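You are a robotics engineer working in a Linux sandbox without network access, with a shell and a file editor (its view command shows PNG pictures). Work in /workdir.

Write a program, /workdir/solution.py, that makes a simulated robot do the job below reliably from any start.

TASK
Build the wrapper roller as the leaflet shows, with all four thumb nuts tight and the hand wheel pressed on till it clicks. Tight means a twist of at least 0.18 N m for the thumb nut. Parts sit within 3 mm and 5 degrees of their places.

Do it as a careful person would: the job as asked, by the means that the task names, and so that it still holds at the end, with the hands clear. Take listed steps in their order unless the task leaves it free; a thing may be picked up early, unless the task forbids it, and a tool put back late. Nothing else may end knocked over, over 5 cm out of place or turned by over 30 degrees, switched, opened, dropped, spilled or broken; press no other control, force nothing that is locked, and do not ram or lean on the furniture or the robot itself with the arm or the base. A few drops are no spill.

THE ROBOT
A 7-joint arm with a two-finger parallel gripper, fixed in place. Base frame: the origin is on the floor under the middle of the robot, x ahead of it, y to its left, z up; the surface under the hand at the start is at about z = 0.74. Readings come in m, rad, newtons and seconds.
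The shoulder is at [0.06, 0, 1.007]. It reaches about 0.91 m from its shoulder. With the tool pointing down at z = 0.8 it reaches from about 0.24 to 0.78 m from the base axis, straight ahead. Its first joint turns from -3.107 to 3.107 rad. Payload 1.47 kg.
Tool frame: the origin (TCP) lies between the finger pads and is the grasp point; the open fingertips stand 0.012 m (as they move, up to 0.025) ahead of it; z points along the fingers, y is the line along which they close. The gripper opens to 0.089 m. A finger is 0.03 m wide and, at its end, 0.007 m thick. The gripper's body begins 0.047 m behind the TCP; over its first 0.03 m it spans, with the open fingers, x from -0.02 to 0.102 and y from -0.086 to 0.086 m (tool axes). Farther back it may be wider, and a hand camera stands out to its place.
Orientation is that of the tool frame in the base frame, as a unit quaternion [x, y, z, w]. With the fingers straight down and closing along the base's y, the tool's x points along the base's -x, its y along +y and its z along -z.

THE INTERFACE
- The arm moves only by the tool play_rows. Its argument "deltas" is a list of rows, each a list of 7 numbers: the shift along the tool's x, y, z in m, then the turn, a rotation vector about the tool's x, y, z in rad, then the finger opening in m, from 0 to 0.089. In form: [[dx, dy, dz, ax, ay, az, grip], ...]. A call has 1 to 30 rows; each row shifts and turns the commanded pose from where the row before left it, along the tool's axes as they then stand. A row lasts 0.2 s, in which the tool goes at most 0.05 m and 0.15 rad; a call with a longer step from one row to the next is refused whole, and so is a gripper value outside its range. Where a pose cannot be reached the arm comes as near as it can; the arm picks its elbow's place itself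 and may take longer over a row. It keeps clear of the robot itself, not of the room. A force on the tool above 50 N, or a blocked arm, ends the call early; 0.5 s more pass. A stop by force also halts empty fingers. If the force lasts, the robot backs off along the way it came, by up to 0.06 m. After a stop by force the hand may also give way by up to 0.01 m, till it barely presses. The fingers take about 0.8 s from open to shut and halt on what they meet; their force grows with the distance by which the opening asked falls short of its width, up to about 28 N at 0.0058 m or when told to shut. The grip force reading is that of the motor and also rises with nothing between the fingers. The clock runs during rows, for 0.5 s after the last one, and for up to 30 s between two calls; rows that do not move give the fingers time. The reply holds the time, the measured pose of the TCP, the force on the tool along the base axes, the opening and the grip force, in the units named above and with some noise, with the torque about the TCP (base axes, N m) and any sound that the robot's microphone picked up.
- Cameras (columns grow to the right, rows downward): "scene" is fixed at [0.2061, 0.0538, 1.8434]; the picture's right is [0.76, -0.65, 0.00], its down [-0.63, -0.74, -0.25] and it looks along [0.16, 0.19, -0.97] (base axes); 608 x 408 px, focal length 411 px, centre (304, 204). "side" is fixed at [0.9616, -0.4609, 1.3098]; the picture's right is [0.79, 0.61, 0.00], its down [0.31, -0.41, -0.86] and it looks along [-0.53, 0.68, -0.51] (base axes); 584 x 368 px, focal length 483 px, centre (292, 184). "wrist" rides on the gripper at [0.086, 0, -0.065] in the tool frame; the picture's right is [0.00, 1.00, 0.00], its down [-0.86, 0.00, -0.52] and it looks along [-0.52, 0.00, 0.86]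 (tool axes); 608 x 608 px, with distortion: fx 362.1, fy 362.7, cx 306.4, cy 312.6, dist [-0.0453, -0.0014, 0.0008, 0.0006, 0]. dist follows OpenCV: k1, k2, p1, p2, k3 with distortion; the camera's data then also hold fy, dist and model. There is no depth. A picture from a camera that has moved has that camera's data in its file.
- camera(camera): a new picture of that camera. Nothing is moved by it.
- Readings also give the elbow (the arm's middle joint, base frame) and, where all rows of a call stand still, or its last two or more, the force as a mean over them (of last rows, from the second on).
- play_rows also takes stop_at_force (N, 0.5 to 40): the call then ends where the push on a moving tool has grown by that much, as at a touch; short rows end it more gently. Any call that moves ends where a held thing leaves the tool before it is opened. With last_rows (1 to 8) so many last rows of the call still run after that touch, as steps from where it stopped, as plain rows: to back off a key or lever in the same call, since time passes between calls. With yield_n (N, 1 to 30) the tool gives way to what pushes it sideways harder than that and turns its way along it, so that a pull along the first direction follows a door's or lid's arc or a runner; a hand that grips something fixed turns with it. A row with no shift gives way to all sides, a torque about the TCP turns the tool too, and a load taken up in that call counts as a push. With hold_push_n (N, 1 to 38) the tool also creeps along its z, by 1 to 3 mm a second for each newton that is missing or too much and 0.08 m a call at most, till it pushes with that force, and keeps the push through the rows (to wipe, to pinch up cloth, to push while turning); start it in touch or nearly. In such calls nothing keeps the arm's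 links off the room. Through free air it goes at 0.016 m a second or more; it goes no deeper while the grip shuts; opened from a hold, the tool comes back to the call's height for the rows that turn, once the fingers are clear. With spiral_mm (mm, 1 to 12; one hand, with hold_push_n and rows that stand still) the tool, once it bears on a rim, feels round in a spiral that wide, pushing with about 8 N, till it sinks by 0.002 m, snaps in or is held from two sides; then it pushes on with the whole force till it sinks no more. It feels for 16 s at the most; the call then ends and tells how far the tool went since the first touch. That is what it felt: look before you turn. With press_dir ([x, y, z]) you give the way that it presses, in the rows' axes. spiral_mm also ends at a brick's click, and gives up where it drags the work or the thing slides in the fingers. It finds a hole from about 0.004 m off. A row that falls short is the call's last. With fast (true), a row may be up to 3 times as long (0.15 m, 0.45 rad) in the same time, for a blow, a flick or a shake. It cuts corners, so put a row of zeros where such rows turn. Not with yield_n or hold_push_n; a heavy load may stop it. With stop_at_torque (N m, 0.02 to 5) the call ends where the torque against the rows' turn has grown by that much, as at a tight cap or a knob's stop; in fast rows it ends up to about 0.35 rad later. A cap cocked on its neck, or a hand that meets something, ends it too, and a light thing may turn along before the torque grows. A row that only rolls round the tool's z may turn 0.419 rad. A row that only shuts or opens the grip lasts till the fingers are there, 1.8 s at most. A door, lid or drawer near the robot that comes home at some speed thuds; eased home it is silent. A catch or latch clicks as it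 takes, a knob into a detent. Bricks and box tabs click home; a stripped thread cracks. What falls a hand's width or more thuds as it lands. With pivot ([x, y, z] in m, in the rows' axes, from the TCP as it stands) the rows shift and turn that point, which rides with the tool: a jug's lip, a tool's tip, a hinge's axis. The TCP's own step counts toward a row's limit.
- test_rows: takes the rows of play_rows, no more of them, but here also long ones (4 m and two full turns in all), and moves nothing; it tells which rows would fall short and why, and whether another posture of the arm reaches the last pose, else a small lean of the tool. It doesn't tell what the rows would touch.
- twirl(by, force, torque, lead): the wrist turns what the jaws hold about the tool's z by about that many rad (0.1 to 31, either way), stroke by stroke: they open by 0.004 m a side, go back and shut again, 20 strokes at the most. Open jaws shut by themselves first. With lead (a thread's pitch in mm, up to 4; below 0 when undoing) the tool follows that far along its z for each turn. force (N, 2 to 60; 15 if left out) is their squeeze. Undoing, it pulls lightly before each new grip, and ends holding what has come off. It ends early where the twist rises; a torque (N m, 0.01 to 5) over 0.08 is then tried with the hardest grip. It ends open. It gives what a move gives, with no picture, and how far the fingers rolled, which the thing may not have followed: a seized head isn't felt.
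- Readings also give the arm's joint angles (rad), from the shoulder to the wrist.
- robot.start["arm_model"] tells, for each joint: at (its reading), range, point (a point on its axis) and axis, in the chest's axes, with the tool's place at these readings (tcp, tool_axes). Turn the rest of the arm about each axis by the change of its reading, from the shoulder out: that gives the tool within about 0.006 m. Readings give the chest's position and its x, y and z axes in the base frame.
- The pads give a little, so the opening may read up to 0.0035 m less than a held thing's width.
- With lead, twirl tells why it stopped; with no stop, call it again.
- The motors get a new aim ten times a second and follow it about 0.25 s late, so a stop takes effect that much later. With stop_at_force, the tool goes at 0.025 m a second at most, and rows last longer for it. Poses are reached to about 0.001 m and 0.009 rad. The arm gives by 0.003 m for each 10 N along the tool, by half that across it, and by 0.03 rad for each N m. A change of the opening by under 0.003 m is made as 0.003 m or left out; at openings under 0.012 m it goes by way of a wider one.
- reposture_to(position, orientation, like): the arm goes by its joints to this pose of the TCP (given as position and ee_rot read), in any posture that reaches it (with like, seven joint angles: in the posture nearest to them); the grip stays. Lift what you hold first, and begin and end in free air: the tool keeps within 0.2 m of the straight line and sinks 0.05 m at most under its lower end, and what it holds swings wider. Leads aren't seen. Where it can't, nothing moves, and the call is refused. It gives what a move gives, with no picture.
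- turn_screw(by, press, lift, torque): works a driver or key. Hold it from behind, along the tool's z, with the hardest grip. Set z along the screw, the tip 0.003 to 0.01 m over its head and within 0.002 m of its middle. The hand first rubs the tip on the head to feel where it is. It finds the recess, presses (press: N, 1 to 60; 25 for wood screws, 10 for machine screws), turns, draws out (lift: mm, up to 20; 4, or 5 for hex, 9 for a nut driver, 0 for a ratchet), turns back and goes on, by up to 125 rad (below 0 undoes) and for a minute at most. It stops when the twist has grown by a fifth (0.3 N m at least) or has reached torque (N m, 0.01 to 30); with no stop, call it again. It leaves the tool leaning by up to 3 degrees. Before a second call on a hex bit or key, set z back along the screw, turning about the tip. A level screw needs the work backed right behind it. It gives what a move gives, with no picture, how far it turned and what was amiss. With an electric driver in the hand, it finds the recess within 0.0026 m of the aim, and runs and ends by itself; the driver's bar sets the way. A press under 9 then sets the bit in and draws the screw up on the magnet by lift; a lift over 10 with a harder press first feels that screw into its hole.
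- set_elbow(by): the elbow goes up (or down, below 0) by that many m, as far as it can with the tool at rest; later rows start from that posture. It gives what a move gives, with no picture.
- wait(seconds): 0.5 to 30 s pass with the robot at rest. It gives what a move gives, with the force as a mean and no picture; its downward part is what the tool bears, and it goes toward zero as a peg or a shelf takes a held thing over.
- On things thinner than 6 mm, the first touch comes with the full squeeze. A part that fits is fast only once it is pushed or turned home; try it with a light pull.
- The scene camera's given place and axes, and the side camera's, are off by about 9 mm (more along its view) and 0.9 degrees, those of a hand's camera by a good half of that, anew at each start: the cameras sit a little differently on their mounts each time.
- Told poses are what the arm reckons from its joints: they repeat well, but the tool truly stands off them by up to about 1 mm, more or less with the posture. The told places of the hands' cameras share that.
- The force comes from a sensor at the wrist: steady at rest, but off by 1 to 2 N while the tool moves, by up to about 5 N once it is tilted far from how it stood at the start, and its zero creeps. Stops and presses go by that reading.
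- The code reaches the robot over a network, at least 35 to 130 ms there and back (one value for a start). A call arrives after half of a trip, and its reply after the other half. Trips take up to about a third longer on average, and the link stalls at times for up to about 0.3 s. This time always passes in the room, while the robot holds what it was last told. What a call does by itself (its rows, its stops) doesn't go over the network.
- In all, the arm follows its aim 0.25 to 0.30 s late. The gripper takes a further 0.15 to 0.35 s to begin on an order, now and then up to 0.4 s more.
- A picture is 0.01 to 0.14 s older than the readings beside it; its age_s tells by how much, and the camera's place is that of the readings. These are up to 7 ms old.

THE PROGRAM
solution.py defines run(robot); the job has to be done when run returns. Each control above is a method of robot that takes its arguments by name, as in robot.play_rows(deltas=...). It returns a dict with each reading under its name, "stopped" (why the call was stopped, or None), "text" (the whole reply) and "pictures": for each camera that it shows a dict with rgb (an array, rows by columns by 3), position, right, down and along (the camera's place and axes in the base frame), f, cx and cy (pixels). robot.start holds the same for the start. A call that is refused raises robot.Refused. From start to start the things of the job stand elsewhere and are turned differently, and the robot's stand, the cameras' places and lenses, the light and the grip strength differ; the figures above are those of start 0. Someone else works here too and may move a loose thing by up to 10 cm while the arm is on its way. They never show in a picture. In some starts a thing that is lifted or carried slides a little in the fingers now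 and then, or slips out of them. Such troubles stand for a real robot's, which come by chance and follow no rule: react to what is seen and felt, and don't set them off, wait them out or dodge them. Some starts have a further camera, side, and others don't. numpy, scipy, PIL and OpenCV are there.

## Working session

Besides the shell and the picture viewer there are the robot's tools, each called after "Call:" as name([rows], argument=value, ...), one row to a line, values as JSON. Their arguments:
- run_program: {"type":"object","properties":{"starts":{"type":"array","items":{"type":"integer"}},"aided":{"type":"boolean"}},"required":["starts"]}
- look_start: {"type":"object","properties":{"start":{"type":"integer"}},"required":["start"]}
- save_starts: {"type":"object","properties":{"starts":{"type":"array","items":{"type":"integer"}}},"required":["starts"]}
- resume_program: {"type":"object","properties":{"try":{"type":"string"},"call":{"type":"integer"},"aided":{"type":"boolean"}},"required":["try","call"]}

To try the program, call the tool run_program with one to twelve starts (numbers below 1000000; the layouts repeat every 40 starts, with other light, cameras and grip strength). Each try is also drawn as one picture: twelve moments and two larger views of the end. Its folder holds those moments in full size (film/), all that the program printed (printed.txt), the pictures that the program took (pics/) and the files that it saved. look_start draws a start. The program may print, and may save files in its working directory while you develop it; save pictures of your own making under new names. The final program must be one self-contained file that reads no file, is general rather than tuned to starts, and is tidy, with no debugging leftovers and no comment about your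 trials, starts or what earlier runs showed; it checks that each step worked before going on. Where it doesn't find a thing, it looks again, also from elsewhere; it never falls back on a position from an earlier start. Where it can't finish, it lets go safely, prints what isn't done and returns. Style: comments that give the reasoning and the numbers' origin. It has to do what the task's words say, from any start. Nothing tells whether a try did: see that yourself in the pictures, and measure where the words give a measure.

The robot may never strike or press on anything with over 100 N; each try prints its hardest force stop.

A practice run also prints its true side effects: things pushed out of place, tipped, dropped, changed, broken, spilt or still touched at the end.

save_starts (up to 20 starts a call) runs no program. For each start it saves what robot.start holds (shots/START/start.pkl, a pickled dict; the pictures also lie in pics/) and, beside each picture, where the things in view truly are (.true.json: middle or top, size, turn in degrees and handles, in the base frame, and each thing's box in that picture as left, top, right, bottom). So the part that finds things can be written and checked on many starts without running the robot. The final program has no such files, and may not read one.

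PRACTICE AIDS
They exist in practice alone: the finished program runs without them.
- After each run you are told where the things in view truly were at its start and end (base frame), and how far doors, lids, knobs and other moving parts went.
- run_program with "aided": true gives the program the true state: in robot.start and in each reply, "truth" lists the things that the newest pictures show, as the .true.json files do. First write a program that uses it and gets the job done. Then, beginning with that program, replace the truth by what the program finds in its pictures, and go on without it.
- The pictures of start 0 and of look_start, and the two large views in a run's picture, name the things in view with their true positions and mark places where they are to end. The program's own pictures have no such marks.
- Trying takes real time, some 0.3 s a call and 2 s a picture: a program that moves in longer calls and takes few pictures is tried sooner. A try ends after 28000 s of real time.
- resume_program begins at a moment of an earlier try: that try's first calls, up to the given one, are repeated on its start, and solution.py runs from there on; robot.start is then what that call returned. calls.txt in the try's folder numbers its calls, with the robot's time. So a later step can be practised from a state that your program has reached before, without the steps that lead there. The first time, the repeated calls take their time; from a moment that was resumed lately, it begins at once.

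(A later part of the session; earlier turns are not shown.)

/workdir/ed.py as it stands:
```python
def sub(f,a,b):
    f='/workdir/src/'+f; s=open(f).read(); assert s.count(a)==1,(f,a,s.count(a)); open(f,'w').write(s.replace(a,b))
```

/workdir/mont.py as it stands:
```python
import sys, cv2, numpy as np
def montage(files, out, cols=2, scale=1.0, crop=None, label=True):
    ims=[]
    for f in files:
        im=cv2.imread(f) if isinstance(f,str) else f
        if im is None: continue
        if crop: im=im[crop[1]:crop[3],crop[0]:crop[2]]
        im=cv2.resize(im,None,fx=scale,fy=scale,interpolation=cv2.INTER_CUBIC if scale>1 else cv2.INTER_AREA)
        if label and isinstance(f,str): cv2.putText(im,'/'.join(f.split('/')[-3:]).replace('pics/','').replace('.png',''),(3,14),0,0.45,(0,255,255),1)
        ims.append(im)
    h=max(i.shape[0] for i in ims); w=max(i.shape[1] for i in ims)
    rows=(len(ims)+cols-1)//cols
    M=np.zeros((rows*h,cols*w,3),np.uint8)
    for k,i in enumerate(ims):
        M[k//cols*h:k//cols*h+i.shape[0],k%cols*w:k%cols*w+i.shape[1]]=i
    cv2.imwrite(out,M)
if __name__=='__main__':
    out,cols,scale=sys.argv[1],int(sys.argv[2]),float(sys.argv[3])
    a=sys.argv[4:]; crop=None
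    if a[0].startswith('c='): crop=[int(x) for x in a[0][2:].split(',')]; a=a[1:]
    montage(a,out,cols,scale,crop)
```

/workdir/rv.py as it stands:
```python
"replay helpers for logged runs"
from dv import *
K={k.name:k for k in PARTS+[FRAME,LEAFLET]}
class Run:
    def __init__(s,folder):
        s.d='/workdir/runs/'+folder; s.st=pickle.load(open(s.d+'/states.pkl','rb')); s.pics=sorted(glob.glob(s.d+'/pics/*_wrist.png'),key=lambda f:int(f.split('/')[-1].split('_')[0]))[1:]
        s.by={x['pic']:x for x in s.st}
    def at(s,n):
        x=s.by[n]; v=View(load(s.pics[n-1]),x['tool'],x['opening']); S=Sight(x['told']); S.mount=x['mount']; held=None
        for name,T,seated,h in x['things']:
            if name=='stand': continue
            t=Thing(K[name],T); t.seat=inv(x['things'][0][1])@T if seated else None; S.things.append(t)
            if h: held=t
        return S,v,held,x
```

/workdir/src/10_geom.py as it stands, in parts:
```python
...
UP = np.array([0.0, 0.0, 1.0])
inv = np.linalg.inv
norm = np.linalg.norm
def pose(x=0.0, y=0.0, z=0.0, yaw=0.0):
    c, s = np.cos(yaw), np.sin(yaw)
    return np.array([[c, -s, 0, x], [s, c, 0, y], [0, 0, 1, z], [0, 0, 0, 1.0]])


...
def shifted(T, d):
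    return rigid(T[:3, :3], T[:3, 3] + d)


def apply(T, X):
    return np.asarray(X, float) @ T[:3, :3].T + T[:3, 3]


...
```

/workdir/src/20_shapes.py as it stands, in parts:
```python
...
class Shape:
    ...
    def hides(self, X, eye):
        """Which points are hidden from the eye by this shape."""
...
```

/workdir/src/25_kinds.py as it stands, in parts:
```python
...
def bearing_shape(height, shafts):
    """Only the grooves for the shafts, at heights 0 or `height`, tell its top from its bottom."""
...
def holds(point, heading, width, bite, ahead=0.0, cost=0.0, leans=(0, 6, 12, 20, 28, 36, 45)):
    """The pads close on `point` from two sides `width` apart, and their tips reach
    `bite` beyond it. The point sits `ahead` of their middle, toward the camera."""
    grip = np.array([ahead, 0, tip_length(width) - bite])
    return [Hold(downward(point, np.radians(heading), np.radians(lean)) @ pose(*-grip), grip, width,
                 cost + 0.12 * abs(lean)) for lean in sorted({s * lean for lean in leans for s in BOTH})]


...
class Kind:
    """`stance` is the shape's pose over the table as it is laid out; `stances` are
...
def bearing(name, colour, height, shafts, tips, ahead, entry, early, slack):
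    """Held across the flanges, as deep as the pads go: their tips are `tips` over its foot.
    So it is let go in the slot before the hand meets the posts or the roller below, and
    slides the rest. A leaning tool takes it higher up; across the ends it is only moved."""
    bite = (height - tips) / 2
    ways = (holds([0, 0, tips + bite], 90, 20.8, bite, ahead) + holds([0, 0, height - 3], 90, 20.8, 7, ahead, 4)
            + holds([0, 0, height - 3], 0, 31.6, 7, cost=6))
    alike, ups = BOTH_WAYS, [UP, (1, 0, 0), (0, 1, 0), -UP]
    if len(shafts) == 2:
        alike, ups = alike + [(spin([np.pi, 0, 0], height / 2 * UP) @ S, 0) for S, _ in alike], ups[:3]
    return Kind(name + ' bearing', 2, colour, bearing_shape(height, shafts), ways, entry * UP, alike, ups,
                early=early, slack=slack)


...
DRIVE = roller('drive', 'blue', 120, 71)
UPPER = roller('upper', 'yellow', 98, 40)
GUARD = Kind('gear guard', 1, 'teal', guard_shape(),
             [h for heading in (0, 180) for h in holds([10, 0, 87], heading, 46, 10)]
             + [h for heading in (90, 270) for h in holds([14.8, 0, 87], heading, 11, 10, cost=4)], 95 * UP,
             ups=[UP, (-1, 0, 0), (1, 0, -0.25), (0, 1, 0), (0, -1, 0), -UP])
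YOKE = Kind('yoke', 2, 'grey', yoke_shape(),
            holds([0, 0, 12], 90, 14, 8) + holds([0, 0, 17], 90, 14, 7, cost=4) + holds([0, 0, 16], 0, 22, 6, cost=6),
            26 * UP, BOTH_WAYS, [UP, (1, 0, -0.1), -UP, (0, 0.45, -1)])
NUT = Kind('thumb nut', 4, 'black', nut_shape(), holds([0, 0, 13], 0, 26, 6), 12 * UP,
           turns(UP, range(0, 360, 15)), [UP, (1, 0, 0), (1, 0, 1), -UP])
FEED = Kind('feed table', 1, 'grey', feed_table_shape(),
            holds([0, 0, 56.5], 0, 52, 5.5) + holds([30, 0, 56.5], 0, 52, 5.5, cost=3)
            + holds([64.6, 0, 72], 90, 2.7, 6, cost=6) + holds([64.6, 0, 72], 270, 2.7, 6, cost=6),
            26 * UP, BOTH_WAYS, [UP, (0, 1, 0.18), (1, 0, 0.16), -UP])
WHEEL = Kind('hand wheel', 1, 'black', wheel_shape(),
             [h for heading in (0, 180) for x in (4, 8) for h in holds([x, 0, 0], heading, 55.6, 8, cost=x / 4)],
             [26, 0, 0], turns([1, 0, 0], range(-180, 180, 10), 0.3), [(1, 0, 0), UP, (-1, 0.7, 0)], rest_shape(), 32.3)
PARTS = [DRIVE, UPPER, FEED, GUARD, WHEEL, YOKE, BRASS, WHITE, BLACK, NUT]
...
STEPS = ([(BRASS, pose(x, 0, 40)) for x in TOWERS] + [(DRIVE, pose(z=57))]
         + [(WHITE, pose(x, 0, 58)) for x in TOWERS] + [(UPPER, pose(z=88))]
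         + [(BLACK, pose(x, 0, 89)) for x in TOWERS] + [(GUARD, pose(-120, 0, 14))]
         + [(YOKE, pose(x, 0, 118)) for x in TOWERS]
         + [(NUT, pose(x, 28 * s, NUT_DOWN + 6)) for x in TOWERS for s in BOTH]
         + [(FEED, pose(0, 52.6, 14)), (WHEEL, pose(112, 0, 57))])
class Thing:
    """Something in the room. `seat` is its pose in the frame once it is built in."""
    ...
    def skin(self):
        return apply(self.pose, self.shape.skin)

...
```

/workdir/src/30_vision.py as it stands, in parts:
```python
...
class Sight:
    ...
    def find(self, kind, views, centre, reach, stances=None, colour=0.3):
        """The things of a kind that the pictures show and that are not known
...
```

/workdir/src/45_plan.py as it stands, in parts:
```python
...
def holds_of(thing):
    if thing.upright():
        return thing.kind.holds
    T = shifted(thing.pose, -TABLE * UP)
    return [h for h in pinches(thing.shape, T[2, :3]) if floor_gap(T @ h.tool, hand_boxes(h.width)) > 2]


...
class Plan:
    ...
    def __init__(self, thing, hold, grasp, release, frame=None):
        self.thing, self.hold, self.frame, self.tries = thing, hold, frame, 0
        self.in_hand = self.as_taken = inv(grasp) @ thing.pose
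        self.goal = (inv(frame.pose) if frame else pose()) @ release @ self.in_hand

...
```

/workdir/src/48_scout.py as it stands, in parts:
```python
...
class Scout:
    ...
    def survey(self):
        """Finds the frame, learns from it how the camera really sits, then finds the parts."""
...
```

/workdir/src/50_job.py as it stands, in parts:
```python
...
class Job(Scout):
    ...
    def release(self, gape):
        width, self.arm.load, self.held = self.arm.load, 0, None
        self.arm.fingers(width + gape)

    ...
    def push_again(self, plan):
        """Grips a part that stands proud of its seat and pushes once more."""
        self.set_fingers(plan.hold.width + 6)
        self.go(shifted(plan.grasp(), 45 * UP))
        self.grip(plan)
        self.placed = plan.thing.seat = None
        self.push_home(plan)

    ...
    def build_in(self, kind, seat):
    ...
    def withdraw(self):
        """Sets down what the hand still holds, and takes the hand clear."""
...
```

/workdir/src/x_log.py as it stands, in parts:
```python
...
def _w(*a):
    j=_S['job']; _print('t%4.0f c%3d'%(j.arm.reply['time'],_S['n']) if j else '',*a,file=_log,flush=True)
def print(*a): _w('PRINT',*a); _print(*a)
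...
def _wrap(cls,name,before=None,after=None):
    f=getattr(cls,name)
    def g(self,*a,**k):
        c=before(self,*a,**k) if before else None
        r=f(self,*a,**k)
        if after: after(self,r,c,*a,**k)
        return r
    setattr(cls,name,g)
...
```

```bash
cd /workdir; grep -n -B14 -A22 -m1 'PUSH_AGAIN' runs/027_start7/log.txt | cut -c1-180; echo; grep -B12 -A32 -m1 'PUSH_AGAIN' runs/027_start46/log.txt | cut -c1-180 | grep -v frame
```

```text
40-t 402 c257 INSPECT p38 drive n1 off 1.1 0.74 0.72 
41-t 402 c257 TAKE white(280 301 756 up 0.00 0.00 1.00) final hold w21 c0.0 lean 0
42-t 423 c272     aim   p39 0.66 
43-t 426 c274     shut [-175.2, -150.5, 32.1] F[0.6, -0.3, -0.4] T[0.05, 0.08, 0.0] o20.8 q7 0.5 
44-t 431 c279     frame p40 [0.3 -0.4 -0.2 | 0.0 0.0 0.0] 0.78
45-t 431 c279     load  p40 [-0.1 0.3 -0.3 | 0.0 0.2 0.1] 0.42 0.76 o20.8 
46-t 436 c282     frame p41 [0.2 0.3 -0.1 | -0.0 0.0 0.0] 0.78
47-t 436 c282     load  p41 [-0.1 0.3 -0.2 | -0.0 0.3 0.1] 0.39 0.75 o20.8 
48-t 446 c292     stop [-85.1, -0.5, 103.0] F[0.6, -1.3, 0.4] T[0.07, 0.08, -0.01] o20.8 q7 -0.1 stopped in row 11: TOUCH
49-t 449 c292     short 1.3
50-t 459 c299     frame p42 [-0.0 -0.0 0.4 | -0.0 0.0 -0.1] 0.74
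51-t 469 c304     frame p43 [-0.1 0.1 -0.2 | -0.0 -0.0 0.0] 0.74
52-t 477 c308     frame p44 [0.1 -0.1 0.0 | 0.0 0.0 -0.0] 0.74
53-t 477 c308 INSPECT p44 white n3 off 13.1 0.29 0.59 
54:t 477 c308 PUSH_AGAIN
55-t 485 c311     aim   p44 0.59 
56-t 488 c313     shut [-84.6, 0.0, 103.0] F[1.0, -0.4, 0.2] T[0.04, 0.04, -0.01] o20.8 q7 -0.1 
57-t 489 c314     short 1.2
58-t 499 c321     frame p45 [0.1 -0.0 0.1 | 0.0 0.0 -0.1] 0.72
59-t 511 c327     frame p46 [-0.1 0.1 -0.0 | -0.0 -0.0 0.0] 0.72
60-t 519 c331     frame p47 [-0.0 0.1 -0.1 | -0.0 -0.0 -0.0] 0.72
61-t 519 c331 INSPECT p47 white n3 off 12.8 0.33 0.55 
62-t 519 c331 PUSH_AGAIN
63-t 527 c335     aim   p47 0.55 
64-t 530 c337     shut [-84.7, -0.7, 102.6] F[1.1, -0.7, 0.2] T[0.08, 0.01, 0.02] o20.8 q7 -0.1 
65-t 531 c338     short 0.9
66-t 542 c345     frame p48 [0.1 -0.2 0.2 | 0.0 0.0 0.0] 0.72
67-t 552 c350     frame p49 [-0.1 0.1 -0.1 | -0.0 -0.0 0.0] 0.73
68-t 560 c354     frame p50 [-0.1 0.1 -0.2 | -0.0 -0.0 -0.0] 0.73
69-t 560 c354 INSPECT p50 white n3 off 13.4 0.30 0.55 
70-t 560 c354 PUSH_AGAIN
71-t 567 c357     aim   p50 0.55 
72-t 571 c359     shut [-84.6, 0.2, 104.1] F[1.3, -0.7, 0.4] T[0.08, -0.02, 0.02] o20.8 q7 -0.0 
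73-t 572 c360     short 2.4
74-t 583 c368     frame p51 [0.2 -0.1 0.2 | 0.0 0.0 0.0] 0.72
75-t 593 c373     frame p52 [-0.1 0.0 -0.1 | -0.0 -0.0 0.0] 0.72
76-t 602 c378     frame p53 [-0.1 0.1 -0.3 | -0.0 -0.0 -0.1] 0.73

t 347 c227     aim   p30 0.73 
t 350 c229     shut [-442.7, -33.2, 31.1] F[0.2, -0.3, 0.1] T[0.04, 0.06, 0.0] o20.7 q7 0.4 
t 357 c234     load  p31 [0.1 -0.2 -0.6 | 0.0 0.2 -0.1] 0.35 0.80 o20.7 
t 361 c237     load  p32 [0.0 -0.2 -0.5 | -0.0 0.3 -0.1] 0.33 0.80 o20.7 
t 371 c247     stop [-84.5, 0.7, 102.7] F[0.8, -1.4, 0.8] T[0.05, 0.06, 0.01] o20.7 q7 -0.3 stopped in row 11: TOUCH
t 374 c247     short 1.2
t 404 c265 INSPECT p35 white n3 off 13.3 0.28 0.66 
t 404 c265 PUSH_AGAIN
t 414 c269     aim   p35 0.66 
t 418 c271     shut [-84.1, -0.0, 103.2] F[1.0, -1.2, 0.7] T[0.04, 0.07, 0.01] o20.7 q7 -0.3 
t 418 c272     short 1.8
t 447 c290 INSPECT p38 white n3 off 13.0 0.18 0.62 
t 447 c290 PUSH_AGAIN
t 455 c293     aim   p38 0.62 
t 459 c295     shut [-83.6, 0.8, 102.4] F[-0.3, -0.2, 0.1] T[0.05, 0.03, -0.01] o20.7 q7 -0.3 
t 460 c296     short -0.2
t 471 c304 INSPECT p39 white n1 off 0.2 0.48 0.32 
t 471 c304 TAKE white(101 623 756 up 0.00 0.00 1.00) final hold w21 c0.0 lean 0
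t 484 c312     aim   p40 0.69 
t 487 c314     shut [-417.5, 150.5, 32.0] F[0.2, -0.5, 0.3] T[0.07, 0.02, 0.0] o20.7 q7 0.3 
t 495 c320     load  p41 [0.4 -0.1 -0.1 | 0.0 0.4 -0.1] 0.41 0.78 o20.7 
t 500 c323     load  p42 [0.4 -0.2 -0.1 | 0.0 0.4 -0.1] 0.40 0.75 o20.7 
t 512 c333     short 0.2
t 524 c341 INSPECT p43 white n1 off 1.3 0.65 0.39 
t 524 c341 TAKE upper(260 627 761 up 0.00 0.00 1.00) final hold w30 c0.0 lean 4
t 544 c355     aim   p44 0.70 
t 548 c357     shut [-263.6, 209.3, 37.0] F[0.0, -0.6, 0.1] T[0.09, 0.02, 0.0] o29.6 q7 2.0 
t 554 c362     load  p45 [0.2 -0.0 -0.0 | 0.0 -0.5 0.1] 0.55 0.65 o29.6 
t 559 c365     load  p46 [0.1 0.0 -0.1 | 0.0 -0.2 0.2] 0.66 0.59 o29.6 
t 568 c375     stop [0.1, 0.2, 104.2] F[0.3, -0.4, -2.0] T[0.07, 0.11, -0.01] o29.6 q7 1.1 stopped in row 9: TOUCH
t 571 c375     short 0.5
```

```bash
cd /workdir; grep -H -B1 'left the tool' runs/02[3-7]_*/log.txt | cut -c6-190 | sed 's/log.txt//; s/F\[.*\] o/o/' | grep -v '^$'; grep -l 'left the tool' runs/0[01]*/calls.txt runs/02[0-2]*/calls.txt runs/0[01]*/printed.txt 2>/dev/null | head -20
```

```text
023_start0/-t 212 c129     shut [-190.5, -62.0, 35.7] o20.8 q7 -2.0 
023_start0/:t 213 c131     stop [-176.4, -52.5, 203.3] o0.0 q7 -2.0 heard: thud | stopped in row 6: the held thing left the tool
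023_start1/-t 279 c169     shut [87.9, -162.6, 34.6] o20.8 q7 1.5 
023_start1/:t 280 c171     stop [90.4, -147.3, 202.9] o0.0 q7 1.2 heard: thud | stopped in row 6: the held thing left the tool
026_start1/-t 287 c178     shut [88.0, -162.4, 34.6] o20.8 q7 1.5 
026_start1/:t 288 c180     stop [87.6, -162.4, 180.7] o0.0 q7 1.4 stopped in row 4: the held thing left the tool
026_start1/-t 694 c436 TAKE upper(613 60 761 up 0.00 -0.00 1.00) final hold w30 c0.0 lean 4
026_start1/:t 694 c437     stop [88.2, -6.9, 148.0] o36.5 q7 0.3 stopped in row 1: the held thing left the tool
026_start2/-t 521 c327 SET_DOWN
026_start2/:t 521 c328     stop [-461.4, 13.8, 63.6] o0.0 q7 0.3 stopped in row 5: the held thing left the tool
026_start2/-t 814 c489     shut [-428.3, -98.1, 41.9] o20.8 q7 -0.0 
026_start2/:t 815 c491     stop [-176.7, 26.1, 210.9] o0.0 q7 -0.4 stopped in row 14: the held thing left the tool
026_start7/-t 174 c107 TAKE brass(189 295 749 up 0.00 0.00 1.00) final hold w21 c0.0 lean 0
026_start7/:t 174 c108     stop [-84.1, 14.1, 121.1] o32.9 q7 -0.5 stopped in row 1: the held thing left the tool
026_start7/-t 429 c278 TAKE upper(354 570 761 up -0.00 -0.00 1.00) final hold w30 c0.0 lean 4
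026_start7/:t 429 c279     stop [88.2, -7.3, 147.2] o39.1 q7 0.7 stopped in row 1: the held thing left the tool
027_start49/-t 824 c522     shut [533.4, 61.3, 34.5] o13.9 q7 1.0 
027_start49/:t 824 c523     stop [533.4, 61.3, 59.7] o0.0 q7 1.0 stopped in row 3: the held thing left the tool
027_start50/-t 221 c130     shut [375.7, 136.1, 28.7] o20.8 q7 1.1 
027_start50/:t 222 c132     stop [376.0, 136.0, 166.1] o0.0 q7 1.0 stopped in row 4: the held thing left the tool
027_start7/-t 198 c127     shut [-234.3, -222.2, 29.1] o20.8 q7 -0.1 
027_start7/:t 198 c128     stop [-233.9, -221.4, 54.5] o0.0 q7 -0.1 stopped in row 3: the held thing left the tool
```

```bash
cd /workdir; grep -n 'early' src/[0-9]*.py; grep -n "top = " src/30_vision.py; cat ed.py mk.sh
```

```text
src/25_kinds.py:161:    `early` mm before the seat, or up to `slack` more where the hand is stopped."""
src/25_kinds.py:164:                 stand=None, height=0, early=0, slack=2.5):
src/25_kinds.py:168:        self.early, self.slack = early, slack
src/25_kinds.py:174:def bearing(name, colour, height, shafts, tips, ahead, entry, early, slack):
src/25_kinds.py:185:                early=early, slack=slack)
src/25_kinds.py:199:BRASS = bearing('brass', 'yellow', 18, [18], tips=4, ahead=4, entry=84, early=8, slack=17)
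src/25_kinds.py:200:WHITE = bearing('white', 'white', 31, [0, 31], tips=7, ahead=0, entry=66, early=12, slack=6)
src/25_kinds.py:201:BLACK = bearing('black', 'black', 28, [0], tips=6, ahead=0, entry=35, early=12, slack=6)
src/40_arm.py:197:        """Screws down by an angle; returns why it ended early, if it did."""
src/45_plan.py:158:        way_in = np.outer(steps(kind.early / norm(kind.entry), 1, 0.3), frame.pose[:3, :3] @ kind.entry)
src/48_scout.py:194:        another fits clearly better: the more so, the farther it would have slid."""
src/50_job.py:86:                    [shifted(plan.release(), kind.early * UP), shifted(plan.release(), entry)], boxes, 2):
src/50_job.py:96:        goal, arm.heard = shifted(plan.release(), kind.early * UP), ''
src/50_job.py:98:            short = self.lower(goal, along, force, force / 2 if kind is WHEEL else 0 if kind.early else 3)
src/50_job.py:106:            if arm.feel(shifted(arm.aim, (short + kind.early - norm(kind.entry)) * along), step=3, stop_at_force=8):
214:        top = shape.prisms[0].skin(shape.radius / 12)
215:        top = top[~shape.hides(top, zenith) & shape.holds(top - zenith / norm(zenith))]
def sub(f,a,b):
    f='/workdir/src/'+f; s=open(f).read(); assert s.count(a)==1,(f,a,s.count(a)); open(f,'w').write(s.replace(a,b))
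#!/bin/bash
cd /workdir; cat src/[0-9]*.py "$@" > solution.py; python3 -m py_compile solution.py && wc -l solution.py
```

```bash
cd /workdir; export OMP_NUM_THREADS=1 OPENBLAS_NUM_THREADS=1; python3 - <<'EOF'
from ed import sub
sub('25_kinds.py','def bearing(name, colour, height, shafts, tips, ahead, entry, early, slack):','def bearing(name, colour, height, shafts, tips, ahead, entry, slack):')
sub('25_kinds.py','''    return Kind(name + ' bearing', 2, colour, bearing_shape(height, shafts), ways, entry * UP, alike, ups,
                early=early, slack=slack)''','''    return Kind(name + ' bearing', 2, colour, bearing_shape(height, shafts), ways, entry * UP, alike, ups,
                early=8, slack=slack)''')
sub('25_kinds.py','''BRASS = bearing('brass', 'yellow', 18, [18], tips=4, ahead=4, entry=84, early=8, slack=17)
WHITE = bearing('white', 'white', 31, [0, 31], tips=7, ahead=0, entry=66, early=12, slack=6)
BLACK = bearing('black', 'black', 28, [0], tips=6, ahead=0, entry=35, early=12, slack=6)''',
'''BRASS = bearing('brass', 'yellow', 18, [18], tips=4, ahead=4, entry=84, slack=17)
# The others must get past the top of the roller below, 13.7 mm over their seat, where a flange can catch.
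WHITE = bearing('white', 'white', 31, [0, 31], tips=9, ahead=0, entry=66, slack=3.5)
BLACK = bearing('black', 'black', 28, [0], tips=8, ahead=0, entry=35, slack=3.5)''')
sub('45_plan.py','''        self.thing, self.hold, self.frame, self.tries = thing, hold, frame, 0
''','''        self.thing, self.hold, self.frame = thing, hold, frame
        self.early, self.tries = thing.kind.early, 0
''')
sub('50_job.py','shifted(plan.release(), kind.early * UP), shifted(plan.release(), entry)]','shifted(plan.release(), plan.early * UP), shifted(plan.release(), entry)]')
sub('50_job.py',"goal, arm.heard = shifted(plan.release(), kind.early * UP), ''","goal, arm.heard = shifted(plan.release(), plan.early * UP), ''")
sub('50_job.py','else 0 if kind.early else 3)','else 0 if plan.early else 3)')
sub('50_job.py','(short + kind.early - norm(kind.entry))','(short + plan.early - norm(kind.entry))')
sub('50_job.py','''        """Grips a part that stands proud of its seat and pushes once more."""
''','''        """Grips a part that stands proud of its seat, high enough to bring it all the way home."""
        plan.in_hand = plan.as_taken = plan.in_hand @ pose(z=-plan.early)
        plan.early = 0
''')
sub('30_vision.py','''        top = top[~shape.hides(top, zenith) & shape.holds(top - zenith / norm(zenith))]
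''','''        upper = ~shape.hides(top, zenith) & shape.holds(top - zenith / norm(zenith))
        top = top[upper] if upper.any() else top
''')
EOF
cat > t12.py <<'EOF'
"every kind and stance through the search code: no crash?"
from rv import *
r=Run('027_start49'); S,v,h,x=r.at(20)
for k in PARTS:
    for i,st in enumerate(k.stances+[k.stance]):
        z=apply(inv(st),1e5*UP+[1,2,0]); top=k.shape.prisms[0].skin(k.shape.radius/12); up=~k.shape.hides(top,z)&k.shape.holds(top-z/norm(z))
        S.find(k,[v],apply(v.tool,[0,0,100]),100,[st]); t=Thing(k,pose(450,0,740)@st)
        print(k.name[:5],i,'top',up.sum(),'holds',len(holds_of(t)),end=' | ')
    print()
EOF
python t12.py
```

```text
drive 0 top 14 holds 10 | drive 1 top 14 holds 10 | 
upper 0 top 14 holds 10 | upper 1 top 14 holds 10 | 
feed  0 top 160 holds 52 | feed  1 top 160 holds 1394 | feed  2 top 55 holds 2315 | feed  3 top 95 holds 1160 | feed  4 top 160 holds 52 | 
gear  0 top 282 holds 52 | gear  1 top 252 holds 1084 | gear  2 top 284 holds 1215 | gear  3 top 282 holds 2183 | gear  4 top 282 holds 2183 | gear  5 top 282 holds 4728 | gear  6 top 282 holds 52 | 
hand  0 top 488 holds 1969 | hand  1 top 494 holds 52 | hand  2 top 500 holds 2035 | hand  3 top 494 holds 52 | 
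yoke 0 top 92 holds 39 | yoke 1 top 40 holds 480 | yoke 2 top 0 holds 830 | yoke 3 top 0 holds 1104 | yoke 4 top 92 holds 39 | 
brass 0 top 511 holds 39 | brass 1 top 141 holds 3206 | brass 2 top 511 holds 5686 | brass 3 top 511 holds 2494 | brass 4 top 511 holds 39 | 
white 0 top 589 holds 39 | white 1 top 109 holds 3084 | white 2 top 589 holds 5324 | white 3 top 589 holds 39 | 
black 0 top 594 holds 39 | black 1 top 118 holds 3130 | black 2 top 594 holds 5446 | black 3 top 594 holds 4786 | black 4 top 594 holds 39 | 
thumb 0 top 615 holds 13 | thumb 1 top 594 holds 2805 | thumb 2 top 598 holds 1262 | thumb 3 top 526 holds 592 | thumb 4 top 615 holds 13 | 
```

```bash
cd /workdir; cat > src/x_drop.py <<'EOF'

# practice only: lets chosen parts fall once in mid carry, to exercise the recovery
_D=dict(left=None,todo=[],rng=None)
_DROP=[DRIVE,UPPER,GUARD,YOKE,YOKE,NUT,NUT,FEED,WHEEL]
class _Dropper:
    def __init__(s,r): s.r=r; s.start=r.start; s.Refused=r.Refused
    def __getattr__(s,n):
        def g(**k):
            j=_S['job']
            if n=='camera' and _D['left'] is not None and j.held: _D['left']=0
            if n=='play_rows' and _D['left'] is not None and j.held and j.arm.load:
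                rows=k['deltas']
                if len(rows)>_D['left']:
                    m=_D['left']; _D['left']=None
                    s.r.play_rows(deltas=rows[:m]+[[0]*6+[min(.089,(j.arm.load+8)/1e3)]]*3)
                    r=dict(s.r.play_rows(deltas=[[0]*7])); r['stopped']='in row 99: the held thing left the tool'; r['text']+='\nstopped in row 99: the held thing left the tool'
                    return r
                _D['left']-=len(rows)
            return getattr(s.r,n)(**k)
        return g
def _arm(s,r,c,p):
    if _D['todo']: _D['todo']=[]; _D['left']=int(_D['rng'].integers(2,16))
_wrap(Job,'grip',after=_arm)
def _run(robot):
    job=Job(robot); job.survey(); nuts=0
    for kind,seat in STEPS:
        nuts+=kind is NUT
        if kind is NUT and nuts>2: continue
        _D['todo']=[kind] if kind in _DROP else []; _w('STEP',kind.name)
        try: job.build_in(kind,seat)
        except Unfinished as e:
            print('FAILED',kind.name,e); job.withdraw(); job.held=job.placed=job.lost_at=None
            if kind in (DRIVE,): break
    job.withdraw()
_run2=run
def run(robot):
    global print
    print=lambda *a:(_w('PRINT',*a),a[0]=='FAILED' and _print(*a))
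    _D['rng']=np.random.default_rng(int(np.array(robot.start['pictures']['wrist']['rgb']).sum())); _run2(_Dropper(robot))
EOF
./mk.sh src/x_log.py src/x_drop.py
```

```text
1887 solution.py
```

Call:
run_program(starts=[46,49,53,54])

```text
start 46: the program ran to its end; ended at 4433 s after 2143 calls; force stops 0; side effects: roller yoke1 was dropped, not set down; roller drive was dropped, not set down; roller feed was dropped, not set down; roller idler was dropped, not set down; picture: runs/028_start46/film.png
truly, at the start (base frame, m): red roller frame middle [0.434, 0.349, 0.809], turned -20.0 degrees; brass bearing middle [0.265, 0.283, 0.749], turned 87.0 degrees; brass bearing middle [0.314, 0.663, 0.749], turned 46.0 degrees; white bearing middle [0.013, 0.46, 0.755], turned 175.0 degrees; white bearing middle [0.102, 0.623, 0.755], turned -19.0 degrees; black bearing middle [0.032, 0.526, 0.754], turned 141.0 degrees; black bearing middle [0.177, 0.453, 0.754], turned -24.0 degrees; drive roller middle [0.229, 0.576, 0.761], turned -43.0 degrees; upper roller middle [0.262, 0.628, 0.761], turned -43.0 degrees; steel yoke middle [0.206, 0.339, 0.75], turned -178.0 degrees; steel yoke middle [0.302, 0.247, 0.75], turned -50.0 degrees; feed table middle [0.643, 0.237, 0.777], turned -137.0 degrees; teal gear guard middle [0.399, 0.11, 0.79], turned 40.0 degrees; thumb nut middle [0.16, 0.389, 0.749], turned 21.0 degrees; thumb nut middle [0.545, -0.02, 0.749], turned -74.0 degrees; thumb nut middle [0.612, 0.128, 0.749], turned 63.0 degrees
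truly, at the end (base frame, m): red roller frame middle [0.434, 0.349, 0.809], turned -20.0 degrees; brass bearing middle [0.52, 0.307, 0.789], turned 160.0 degrees; brass bearing middle [0.361, 0.366, 0.789], turned -20.0 degrees; white bearing middle [0.52, 0.307, 0.813], turned 160.0 degrees; white bearing middle [0.361, 0.366, 0.813], turned -20.0 degrees; black bearing middle [0.361, 0.366, 0.843], turned 160.0 degrees; black bearing middle [0.52, 0.307, 0.843], turned -20.0 degrees; drive roller middle [0.447, 0.334, 0.797], turned 70.0 degrees; upper roller middle [0.438, 0.338, 0.828], turned -110.0 degrees; steel yoke middle [0.362, 0.366, 0.868], turned 160.0 degrees; steel yoke middle [0.52, 0.307, 0.868], turned -21.0 degrees; feed table middle [0.459, 0.385, 0.791], turned 160.0 degrees; teal gear guard middle [0.469, 0.18, 0.764], turned -55.0 degrees; thumb nut middle [0.351, 0.34, 0.875], turned -8.0 degrees; thumb nut middle [0.412, 0.209, 0.749], turned -148.0 degrees; thumb nut middle [0.371, 0.393, 0.875], turned 148.0 degrees
FAILED gear guard the gear guard could not be built in
FAILED hand wheel no hand wheel can be taken

start 49: the program ran to its end; ended at 1492 s after 1073 calls; force stops 0; side effects: none; picture: runs/028_start49/film.png
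truly, at the start (base frame, m): red roller frame middle [0.576, 0.384, 0.809], turned 136.0 degrees; brass bearing middle [0.433, 0.371, 0.749], turned 154.0 degrees; brass bearing middle [0.279, 0.517, 0.749], turned 121.0 degrees; white bearing middle [0.16, 0.654, 0.755], turned -90.0 degrees; white bearing middle [0.344, 0.499, 0.755], turned 123.0 degrees; black bearing middle [0.492, 0.539, 0.754], turned -155.0 degrees; black bearing middle [0.328, 0.364, 0.754], turned 170.0 degrees; drive roller middle [0.297, 0.648, 0.761], turned -43.0 degrees; upper roller middle [0.331, 0.699, 0.761], turned -43.0 degrees; steel yoke middle [0.148, 0.724, 0.75], turned -59.0 degrees; steel yoke middle [0.251, 0.454, 0.75], turned 73.0 degrees; feed table middle [0.792, 0.204, 0.777], turned 19.0 degrees; teal gear guard middle [0.373, 0.259, 0.79], turned -121.0 degrees; thumb nut middle [0.511, 0.191, 0.749], turned 111.0 degrees; thumb nut middle [0.442, 0.59, 0.749], turned -10.0 degrees; thumb nut middle [0.423, 0.531, 0.749], turned 52.0 degrees
truly, at the end (base frame, m): red roller frame middle [0.572, 0.383, 0.809], turned 138.0 degrees; brass bearing middle [0.506, 0.453, 0.789], turned -42.0 degrees; brass bearing middle [0.632, 0.34, 0.789], turned 138.0 degrees; white bearing middle [0.16, 0.654, 0.755], turned -90.0 degrees; white bearing middle [0.474, 0.283, 0.755], turned 120.0 degrees; black bearing middle [0.492, 0.539, 0.754], turned -155.0 degrees; black bearing middle [0.328, 0.364, 0.754], turned 170.0 degrees; drive roller middle [0.331, 0.607, 0.762], turned -18.0 degrees; upper roller middle [0.329, 0.697, 0.761], turned -86.0 degrees; steel yoke middle [0.148, 0.724, 0.75], turned -59.0 degrees; steel yoke middle [0.251, 0.454, 0.75], turned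 73.0 degrees; feed table middle [0.792, 0.204, 0.777], turned 19.0 degrees; teal gear guard middle [0.373, 0.259, 0.79], turned -121.0 degrees; thumb nut middle [0.511, 0.191, 0.749], turned 111.0 degrees; thumb nut middle [0.354, 0.447, 0.749], turned -59.0 degrees; thumb nut middle [0.415, 0.343, 0.749], turned 41.0 degrees
FAILED drive roller the drive roller could not be built in

start 53: the program ran to its end; ended at 474 s after 297 calls; force stops 0; side effects: none; picture: runs/028_start53/film.png
truly, at the start (base frame, m): red roller frame middle [0.623, 0.273, 0.809], turned -46.0 degrees; brass bearing middle [0.303, 0.475, 0.749], turned 159.0 degrees; brass bearing middle [0.39, 0.363, 0.749], turned 151.0 degrees; white bearing middle [0.221, 0.327, 0.755], turned 57.0 degrees; white bearing middle [0.475, 0.198, 0.755], turned 101.0 degrees; black bearing middle [0.33, 0.316, 0.754], turned -99.0 degrees; black bearing middle [0.204, 0.414, 0.754], turned 171.0 degrees; drive roller middle [0.417, 0.489, 0.761], turned -40.0 degrees; upper roller middle [0.448, 0.542, 0.761], turned -40.0 degrees; steel yoke middle [0.629, 0.11, 0.75], turned -117.0 degrees; steel yoke middle [0.538, 0.091, 0.75], turned -5.0 degrees; feed table middle [0.766, 0.022, 0.777], turned -68.0 degrees; teal gear guard middle [0.803, 0.152, 0.79], turned 104.0 degrees; thumb nut middle [0.716, -0.084, 0.749], turned 1.0 degrees; thumb nut middle [0.489, 0.267, 0.749], turned 40.0 degrees; thumb nut middle [0.693, 0.121, 0.749], turned 67.0 degrees
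truly, at the end (base frame, m): red roller frame middle [0.623, 0.273, 0.809], turned -46.0 degrees; brass bearing middle [0.564, 0.321, 0.789], turned 134.0 degrees; brass bearing middle [0.682, 0.198, 0.789], turned 134.0 degrees; white bearing middle [0.221, 0.327, 0.755], turned 57.0 degrees; white bearing middle [0.475, 0.198, 0.755], turned 101.0 degrees; black bearing middle [0.33, 0.316, 0.754], turned -99.0 degrees; black bearing middle [0.204, 0.414, 0.754], turned 171.0 degrees; drive roller middle [0.615, 0.275, 0.821], turned 63.0 degrees; upper roller middle [0.447, 0.541, 0.761], turned -117.0 degrees; steel yoke middle [0.629, 0.11, 0.75], turned -117.0 degrees; steel yoke middle [0.538, 0.091, 0.75], turned -5.0 degrees; feed table middle [0.766, 0.022, 0.777], turned -68.0 degrees; teal gear guard middle [0.803, 0.152, 0.79], turned 104.0 degrees; thumb nut middle [0.716, -0.084, 0.749], turned 1.0 degrees; thumb nut middle [0.489, 0.267, 0.749], turned 40.0 degrees; thumb nut middle [0.693, 0.121, 0.749], turned 67.0 degrees
FAILED drive roller no drive roller was found

start 54: the program ran to its end; ended at 637 s after 384 calls; force stops 0; side effects: none; picture: runs/028_start54/film.png
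truly, at the start (base frame, m): red roller frame middle [0.552, 0.316, 0.809], turned -45.0 degrees; brass bearing middle [0.24, 0.331, 0.749], turned -132.0 degrees; brass bearing middle [0.065, 0.504, 0.749], turned -64.0 degrees; white bearing middle [0.104, 0.444, 0.755], turned -119.0 degrees; white bearing middle [0.108, 0.372, 0.755], turned 116.0 degrees; black bearing middle [0.217, 0.284, 0.754], turned -64.0 degrees; black bearing middle [0.17, 0.393, 0.754], turned -49.0 degrees; drive roller middle [0.301, 0.517, 0.761], turned -45.0 degrees; upper roller middle [0.336, 0.567, 0.761], turned -45.0 degrees; steel yoke middle [0.352, 0.264, 0.75], turned -120.0 degrees; steel yoke middle [0.584, 0.12, 0.75], turned 2.0 degrees; feed table middle [0.769, 0.137, 0.777], turned 167.0 degrees; teal gear guard middle [0.446, 0.094, 0.79], turned -51.0 degrees; thumb nut middle [0.491, 0.232, 0.749], turned 107.0 degrees; thumb nut middle [0.433, 0.277, 0.749], turned -46.0 degrees; thumb nut middle [0.364, 0.355, 0.749], turned 135.0 degrees
truly, at the end (base frame, m): red roller frame middle [0.552, 0.316, 0.809], turned -45.0 degrees; brass bearing middle [0.493, 0.363, 0.789], turned -44.0 degrees; brass bearing middle [0.613, 0.242, 0.789], turned 135.0 degrees; white bearing middle [0.104, 0.444, 0.755], turned -119.0 degrees; white bearing middle [0.108, 0.372, 0.755], turned 116.0 degrees; black bearing middle [0.217, 0.284, 0.754], turned -64.0 degrees; black bearing middle [0.17, 0.393, 0.754], turned -49.0 degrees; drive roller middle [0.413, 0.392, 0.782], turned -17.0 degrees; upper roller middle [0.335, 0.568, 0.761], turned -104.0 degrees; steel yoke middle [0.352, 0.264, 0.75], turned -120.0 degrees; steel yoke middle [0.584, 0.12, 0.75],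 turned 2.0 degrees; feed table middle [0.769, 0.137, 0.777], turned 167.0 degrees; teal gear guard middle [0.446, 0.094, 0.79], turned -51.0 degrees; thumb nut middle [0.491, 0.232, 0.749], turned 107.0 degrees; thumb nut middle [0.433, 0.277, 0.749], turned -46.0 degrees; thumb nut middle [0.364, 0.355, 0.749], turned 135.0 degrees
FAILED drive roller no drive roller was found
```

```bash
cd /workdir; ls runs/028_start49/ runs/028_start49/film; for s in 49 53 54; do echo == $s; sed -n '/STEP drive/,$p' runs/028_start$s/log.txt | grep -v 'frame p\|load  p\|   aim\|   shut\|short' | cut -c1-210 | head -22; done
```

```text
runs/028_start49/:
calls.txt
film
film.png
log.txt
pics
printed.txt
solution.py
states.pkl

runs/028_start49/film:
00_0s.png
01_35s.png
02_90s.png
03_162s.png
04_232s.png
05_380s.png
06_525s.png
07_798s.png
08_932s.png
09_1091s.png
10_1346s.png
11_1492s.png
== 49
t 309 c184 STEP drive roller
t 309 c184 TAKE drive(296 647 761 up 0.00 -0.00 1.00) final hold w30 c0.0 lean 4
t 338 c204     stop [317.4, -18.5, 187.7] F[-0.2, -0.2, 0.4] T[0.05, -0.04, 0.01] o0.0 q7 -0.7 stopped in row 99: the held thing left the tool
t 343 c204 PRINT Setback: a part slipped out of the fingers
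t 343 c204 LOSE drive(348 615 912 up -0.02 -0.01 1.00) p29 0.73 
t 369 c224 STOCK p33 gone [] unsure ['drive(326 610 761 up 0.00 0.00 1.00)']
t 412 c249 EXAMINE p38 drive(329 608 755 up -0.00 0.00 -1.00) 0.43 0.47 0.43 
t 412 c249 TAKE white(343 499 756 up 0.00 0.00 1.00) RELAY hold w21 c0.0 lean 0
t 444 c267 SET_DOWN
t 449 c272     stop [-4.0, 149.1, 34.1] F[-0.7, -0.4, 1.3] T[0.04, -0.11, 0.01] o20.7 q7 0.0 stopped in row 7: TOUCH
t 455 c274 TAKE thumb(422 531 749 up -0.00 0.00 1.00) RELAY hold w26 c0.0 lean 0
t 479 c291 SET_DOWN
t 484 c296     stop [81.1, 146.1, 32.3] F[-0.5, -0.5, 1.0] T[0.09, -0.1, 0.02] o25.8 q7 0.3 stopped in row 7: TOUCH
t 490 c298 TAKE thumb(441 589 749 up -0.00 0.00 1.00) RELAY hold w26 c0.0 lean 0
t 516 c316 SET_DOWN
t 526 c323 TAKE thumb(354 447 749 up -0.00 -0.00 1.00) RELAY hold w26 c0.0 lean 0
t 547 c339 SET_DOWN
t 550 c344     stop [194.3, 105.0, 31.0] F[-0.7, -0.9, 0.9] T[0.1, -0.1, 0.01] o26.9 q7 -0.1 stopped in row 7: TOUCH
t 556 c346 TAKE thumb(354 447 749 up -0.00 0.00 1.00) RELAY hold w26 c0.0 lean 0
t 573 c358 SET_DOWN
t 576 c363     stop [194.0, 106.2, 32.2] F[-0.7, -0.3, 0.9] T[0.08, -0.09, 0.01] o26.9 q7 -0.0 stopped in row 7: TOUCH
t 581 c365 TAKE thumb(354 447 749 up 0.00 -0.00 1.00) RELAY hold w26 c0.0 lean 0
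== 53
t 240 c154 STEP drive roller
t 240 c154 TAKE drive(417 487 761 up -0.00 0.00 1.00) final hold w30 c0.0 lean 4
t 271 c173     stop [-70.7, 16.1, 187.2] F[0.4, 0.1, 0.2] T[-0.01, 0.06, 0.01] o0.0 q7 1.3 stopped in row 99: the held thing left the tool
t 276 c173 PRINT Setback: a part slipped out of the fingers
t 276 c173 LOSE drive(592 316 911 up 0.00 -0.06 1.00) p25 0.66 
t 305 c194 STOCK p29 gone [] unsure ['hand (633 -6 772 up -0.00 -0.00 1.00)']
t 375 c243 STOCK p40 gone [] unsure ['hand (632 -2 772 up -0.00 0.00 1.00)']
t 450 c293 STOCK p51 gone [] unsure ['hand (632 -2 772 up -0.00 -0.00 1.00)']
t 450 c293 PRINT FAILED drive roller no drive roller was found
t 474 c295 END cpu 125
== 54
t 393 c243 STEP drive roller
t 393 c243 TAKE drive(303 516 761 up 0.00 -0.00 1.00) final hold w30 c0.0 lean 4
t 418 c262     stop [-170.8, 10.6, 187.6] F[-0.5, 0.2, 0.0] T[-0.02, -0.08, -0.01] o0.0 q7 -1.5 stopped in row 99: the held thing left the tool
t 423 c262 PRINT Setback: a part slipped out of the fingers
t 423 c262 LOSE drive(448 425 912 up 0.01 -0.04 1.00) p39 0.73 
t 445 c281 STOCK p43 gone ['white(107 373 756 up 0.00 0.00 1.00)'] unsure []
t 526 c330 STOCK p54 gone [] unsure ['white(-51 795 756 up -0.00 1.00 0.00)']
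t 615 c380 STOCK p65 gone [] unsure ['white(-51 795 756 up -0.00 1.00 0.00)']
t 615 c380 PRINT FAILED drive roller no drive roller was found
t 637 c382 END cpu 185
```

```bash
cd /workdir; python3 - <<'EOF'
import glob,cv2,numpy as np
from mont import montage
def pic(run,n):
    p=sorted(glob.glob('runs/%s/pics/*_wrist.png'%run),key=lambda f:int(f.split('/')[-1].split('_')[0]))[1:]; return p[n-1]
montage([pic('028_start49',36),pic('028_start53',27),pic('028_start54',41),pic('028_start49',34),pic('028_start53',28),pic('028_start54',42)],'v/a.png',3,0.72)
EOF
sed -n '/STEP gear/,/STEP yoke/p;/STEP hand/,$p' runs/028_start46/log.txt | grep -v 'frame p\|load  p\|   aim\|   shut\|short\|TOUCH' | cut -c1-150 | awk 'NR<22 || /hand/'
```

```text
t 788 c530 STEP gear guard
t 788 c530 TAKE gear (398 108 790 up 0.00 0.00 1.00) final hold w46 c0.0 lean 0
t 804 c541     stop [43.9, -225.0, 235.4] F[0.6, -0.7, 0.2] T[0.11, 0.11, 0.0] o0.0 q7 -0.4 stopped in row 99: the held thing left the tool
t 808 c541 PRINT Setback: a part slipped out of the fingers
t 808 c541 LOSE gear (397 109 925 up 0.00 0.00 1.00) p70 0.84 
t 828 c558 STOCK p74 gone ['yoke(203 339 750 up 0.00 0.00 1.00)'] unsure ['gear (469 181 755 up -1.00 -0.00 -0.00)', 'yoke(202 338 750 up -0.00 -0.00 
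t 888 c581 LOSE gear (469 182 755 up -1.00 -0.00 -0.00) p79 0.32 
t 888 c581 PRINT Setback: the gear guard was not at its place
t 941 c601 STOCK p83 gone [] unsure ['yoke(203 339 750 up 0.00 -0.00 1.00)', 'gear (469 181 755 up -1.00 -0.00 -0.00)']
t 992 c624 LOSE gear (469 182 755 up -1.00 -0.00 -0.00) p88 0.33 
t 992 c624 PRINT Setback: the gear guard was not at its place
t1046 c645 STOCK p92 gone [] unsure ['yoke(203 340 750 up 0.00 -0.00 1.00)', 'gear (469 181 755 up -1.00 -0.00 -0.00)']
t1094 c667 LOSE gear (469 182 755 up -1.00 -0.00 -0.00) p97 0.33 
t1094 c667 PRINT Setback: the gear guard was not at its place
t1148 c687 STOCK p101 gone [] unsure ['yoke(203 339 750 up 0.00 -0.00 1.00)', 'gear (469 181 755 up -1.00 -0.00 -0.00)']
t1198 c710 LOSE gear (469 181 755 up -1.00 -0.00 0.00) p106 0.33 
t1198 c710 PRINT Setback: the gear guard was not at its place
t1253 c731 STOCK p110 gone [] unsure ['yoke(203 339 750 up 0.00 -0.00 1.00)', 'gear (469 181 755 up -1.00 -0.00 -0.00)']
t1301 c753 LOSE gear (469 182 755 up -1.00 -0.00 -0.00) p115 0.33 
t1301 c753 PRINT Setback: the gear guard was not at its place
t1354 c773 STOCK p119 gone [] unsure ['yoke(203 339 750 up 0.00 -0.00 1.00)', 'gear (469 181 755 up -1.00 -0.00 -0.00)']
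t4223 c2033 STEP hand wheel
t4223 c2033 TAKE hand (533 147 773 up -0.00 -0.00 1.00) final hold w56 c1.7 lean 6
t4258 c2056 LOSE hand (581 283 818 up -0.00 -0.00 1.00) p320 0.11 
t4285 c2077 STOCK p324 gone [] unsure ['hand (663 371 768 up -0.00 -0.00 1.00)']
t4354 c2102 EXAMINE p329 hand (663 371 768 up -0.00 -0.00 -1.00) 0.50 0.51 0.52 
t4425 c2132 PRINT FAILED hand wheel no hand wheel can be taken
```

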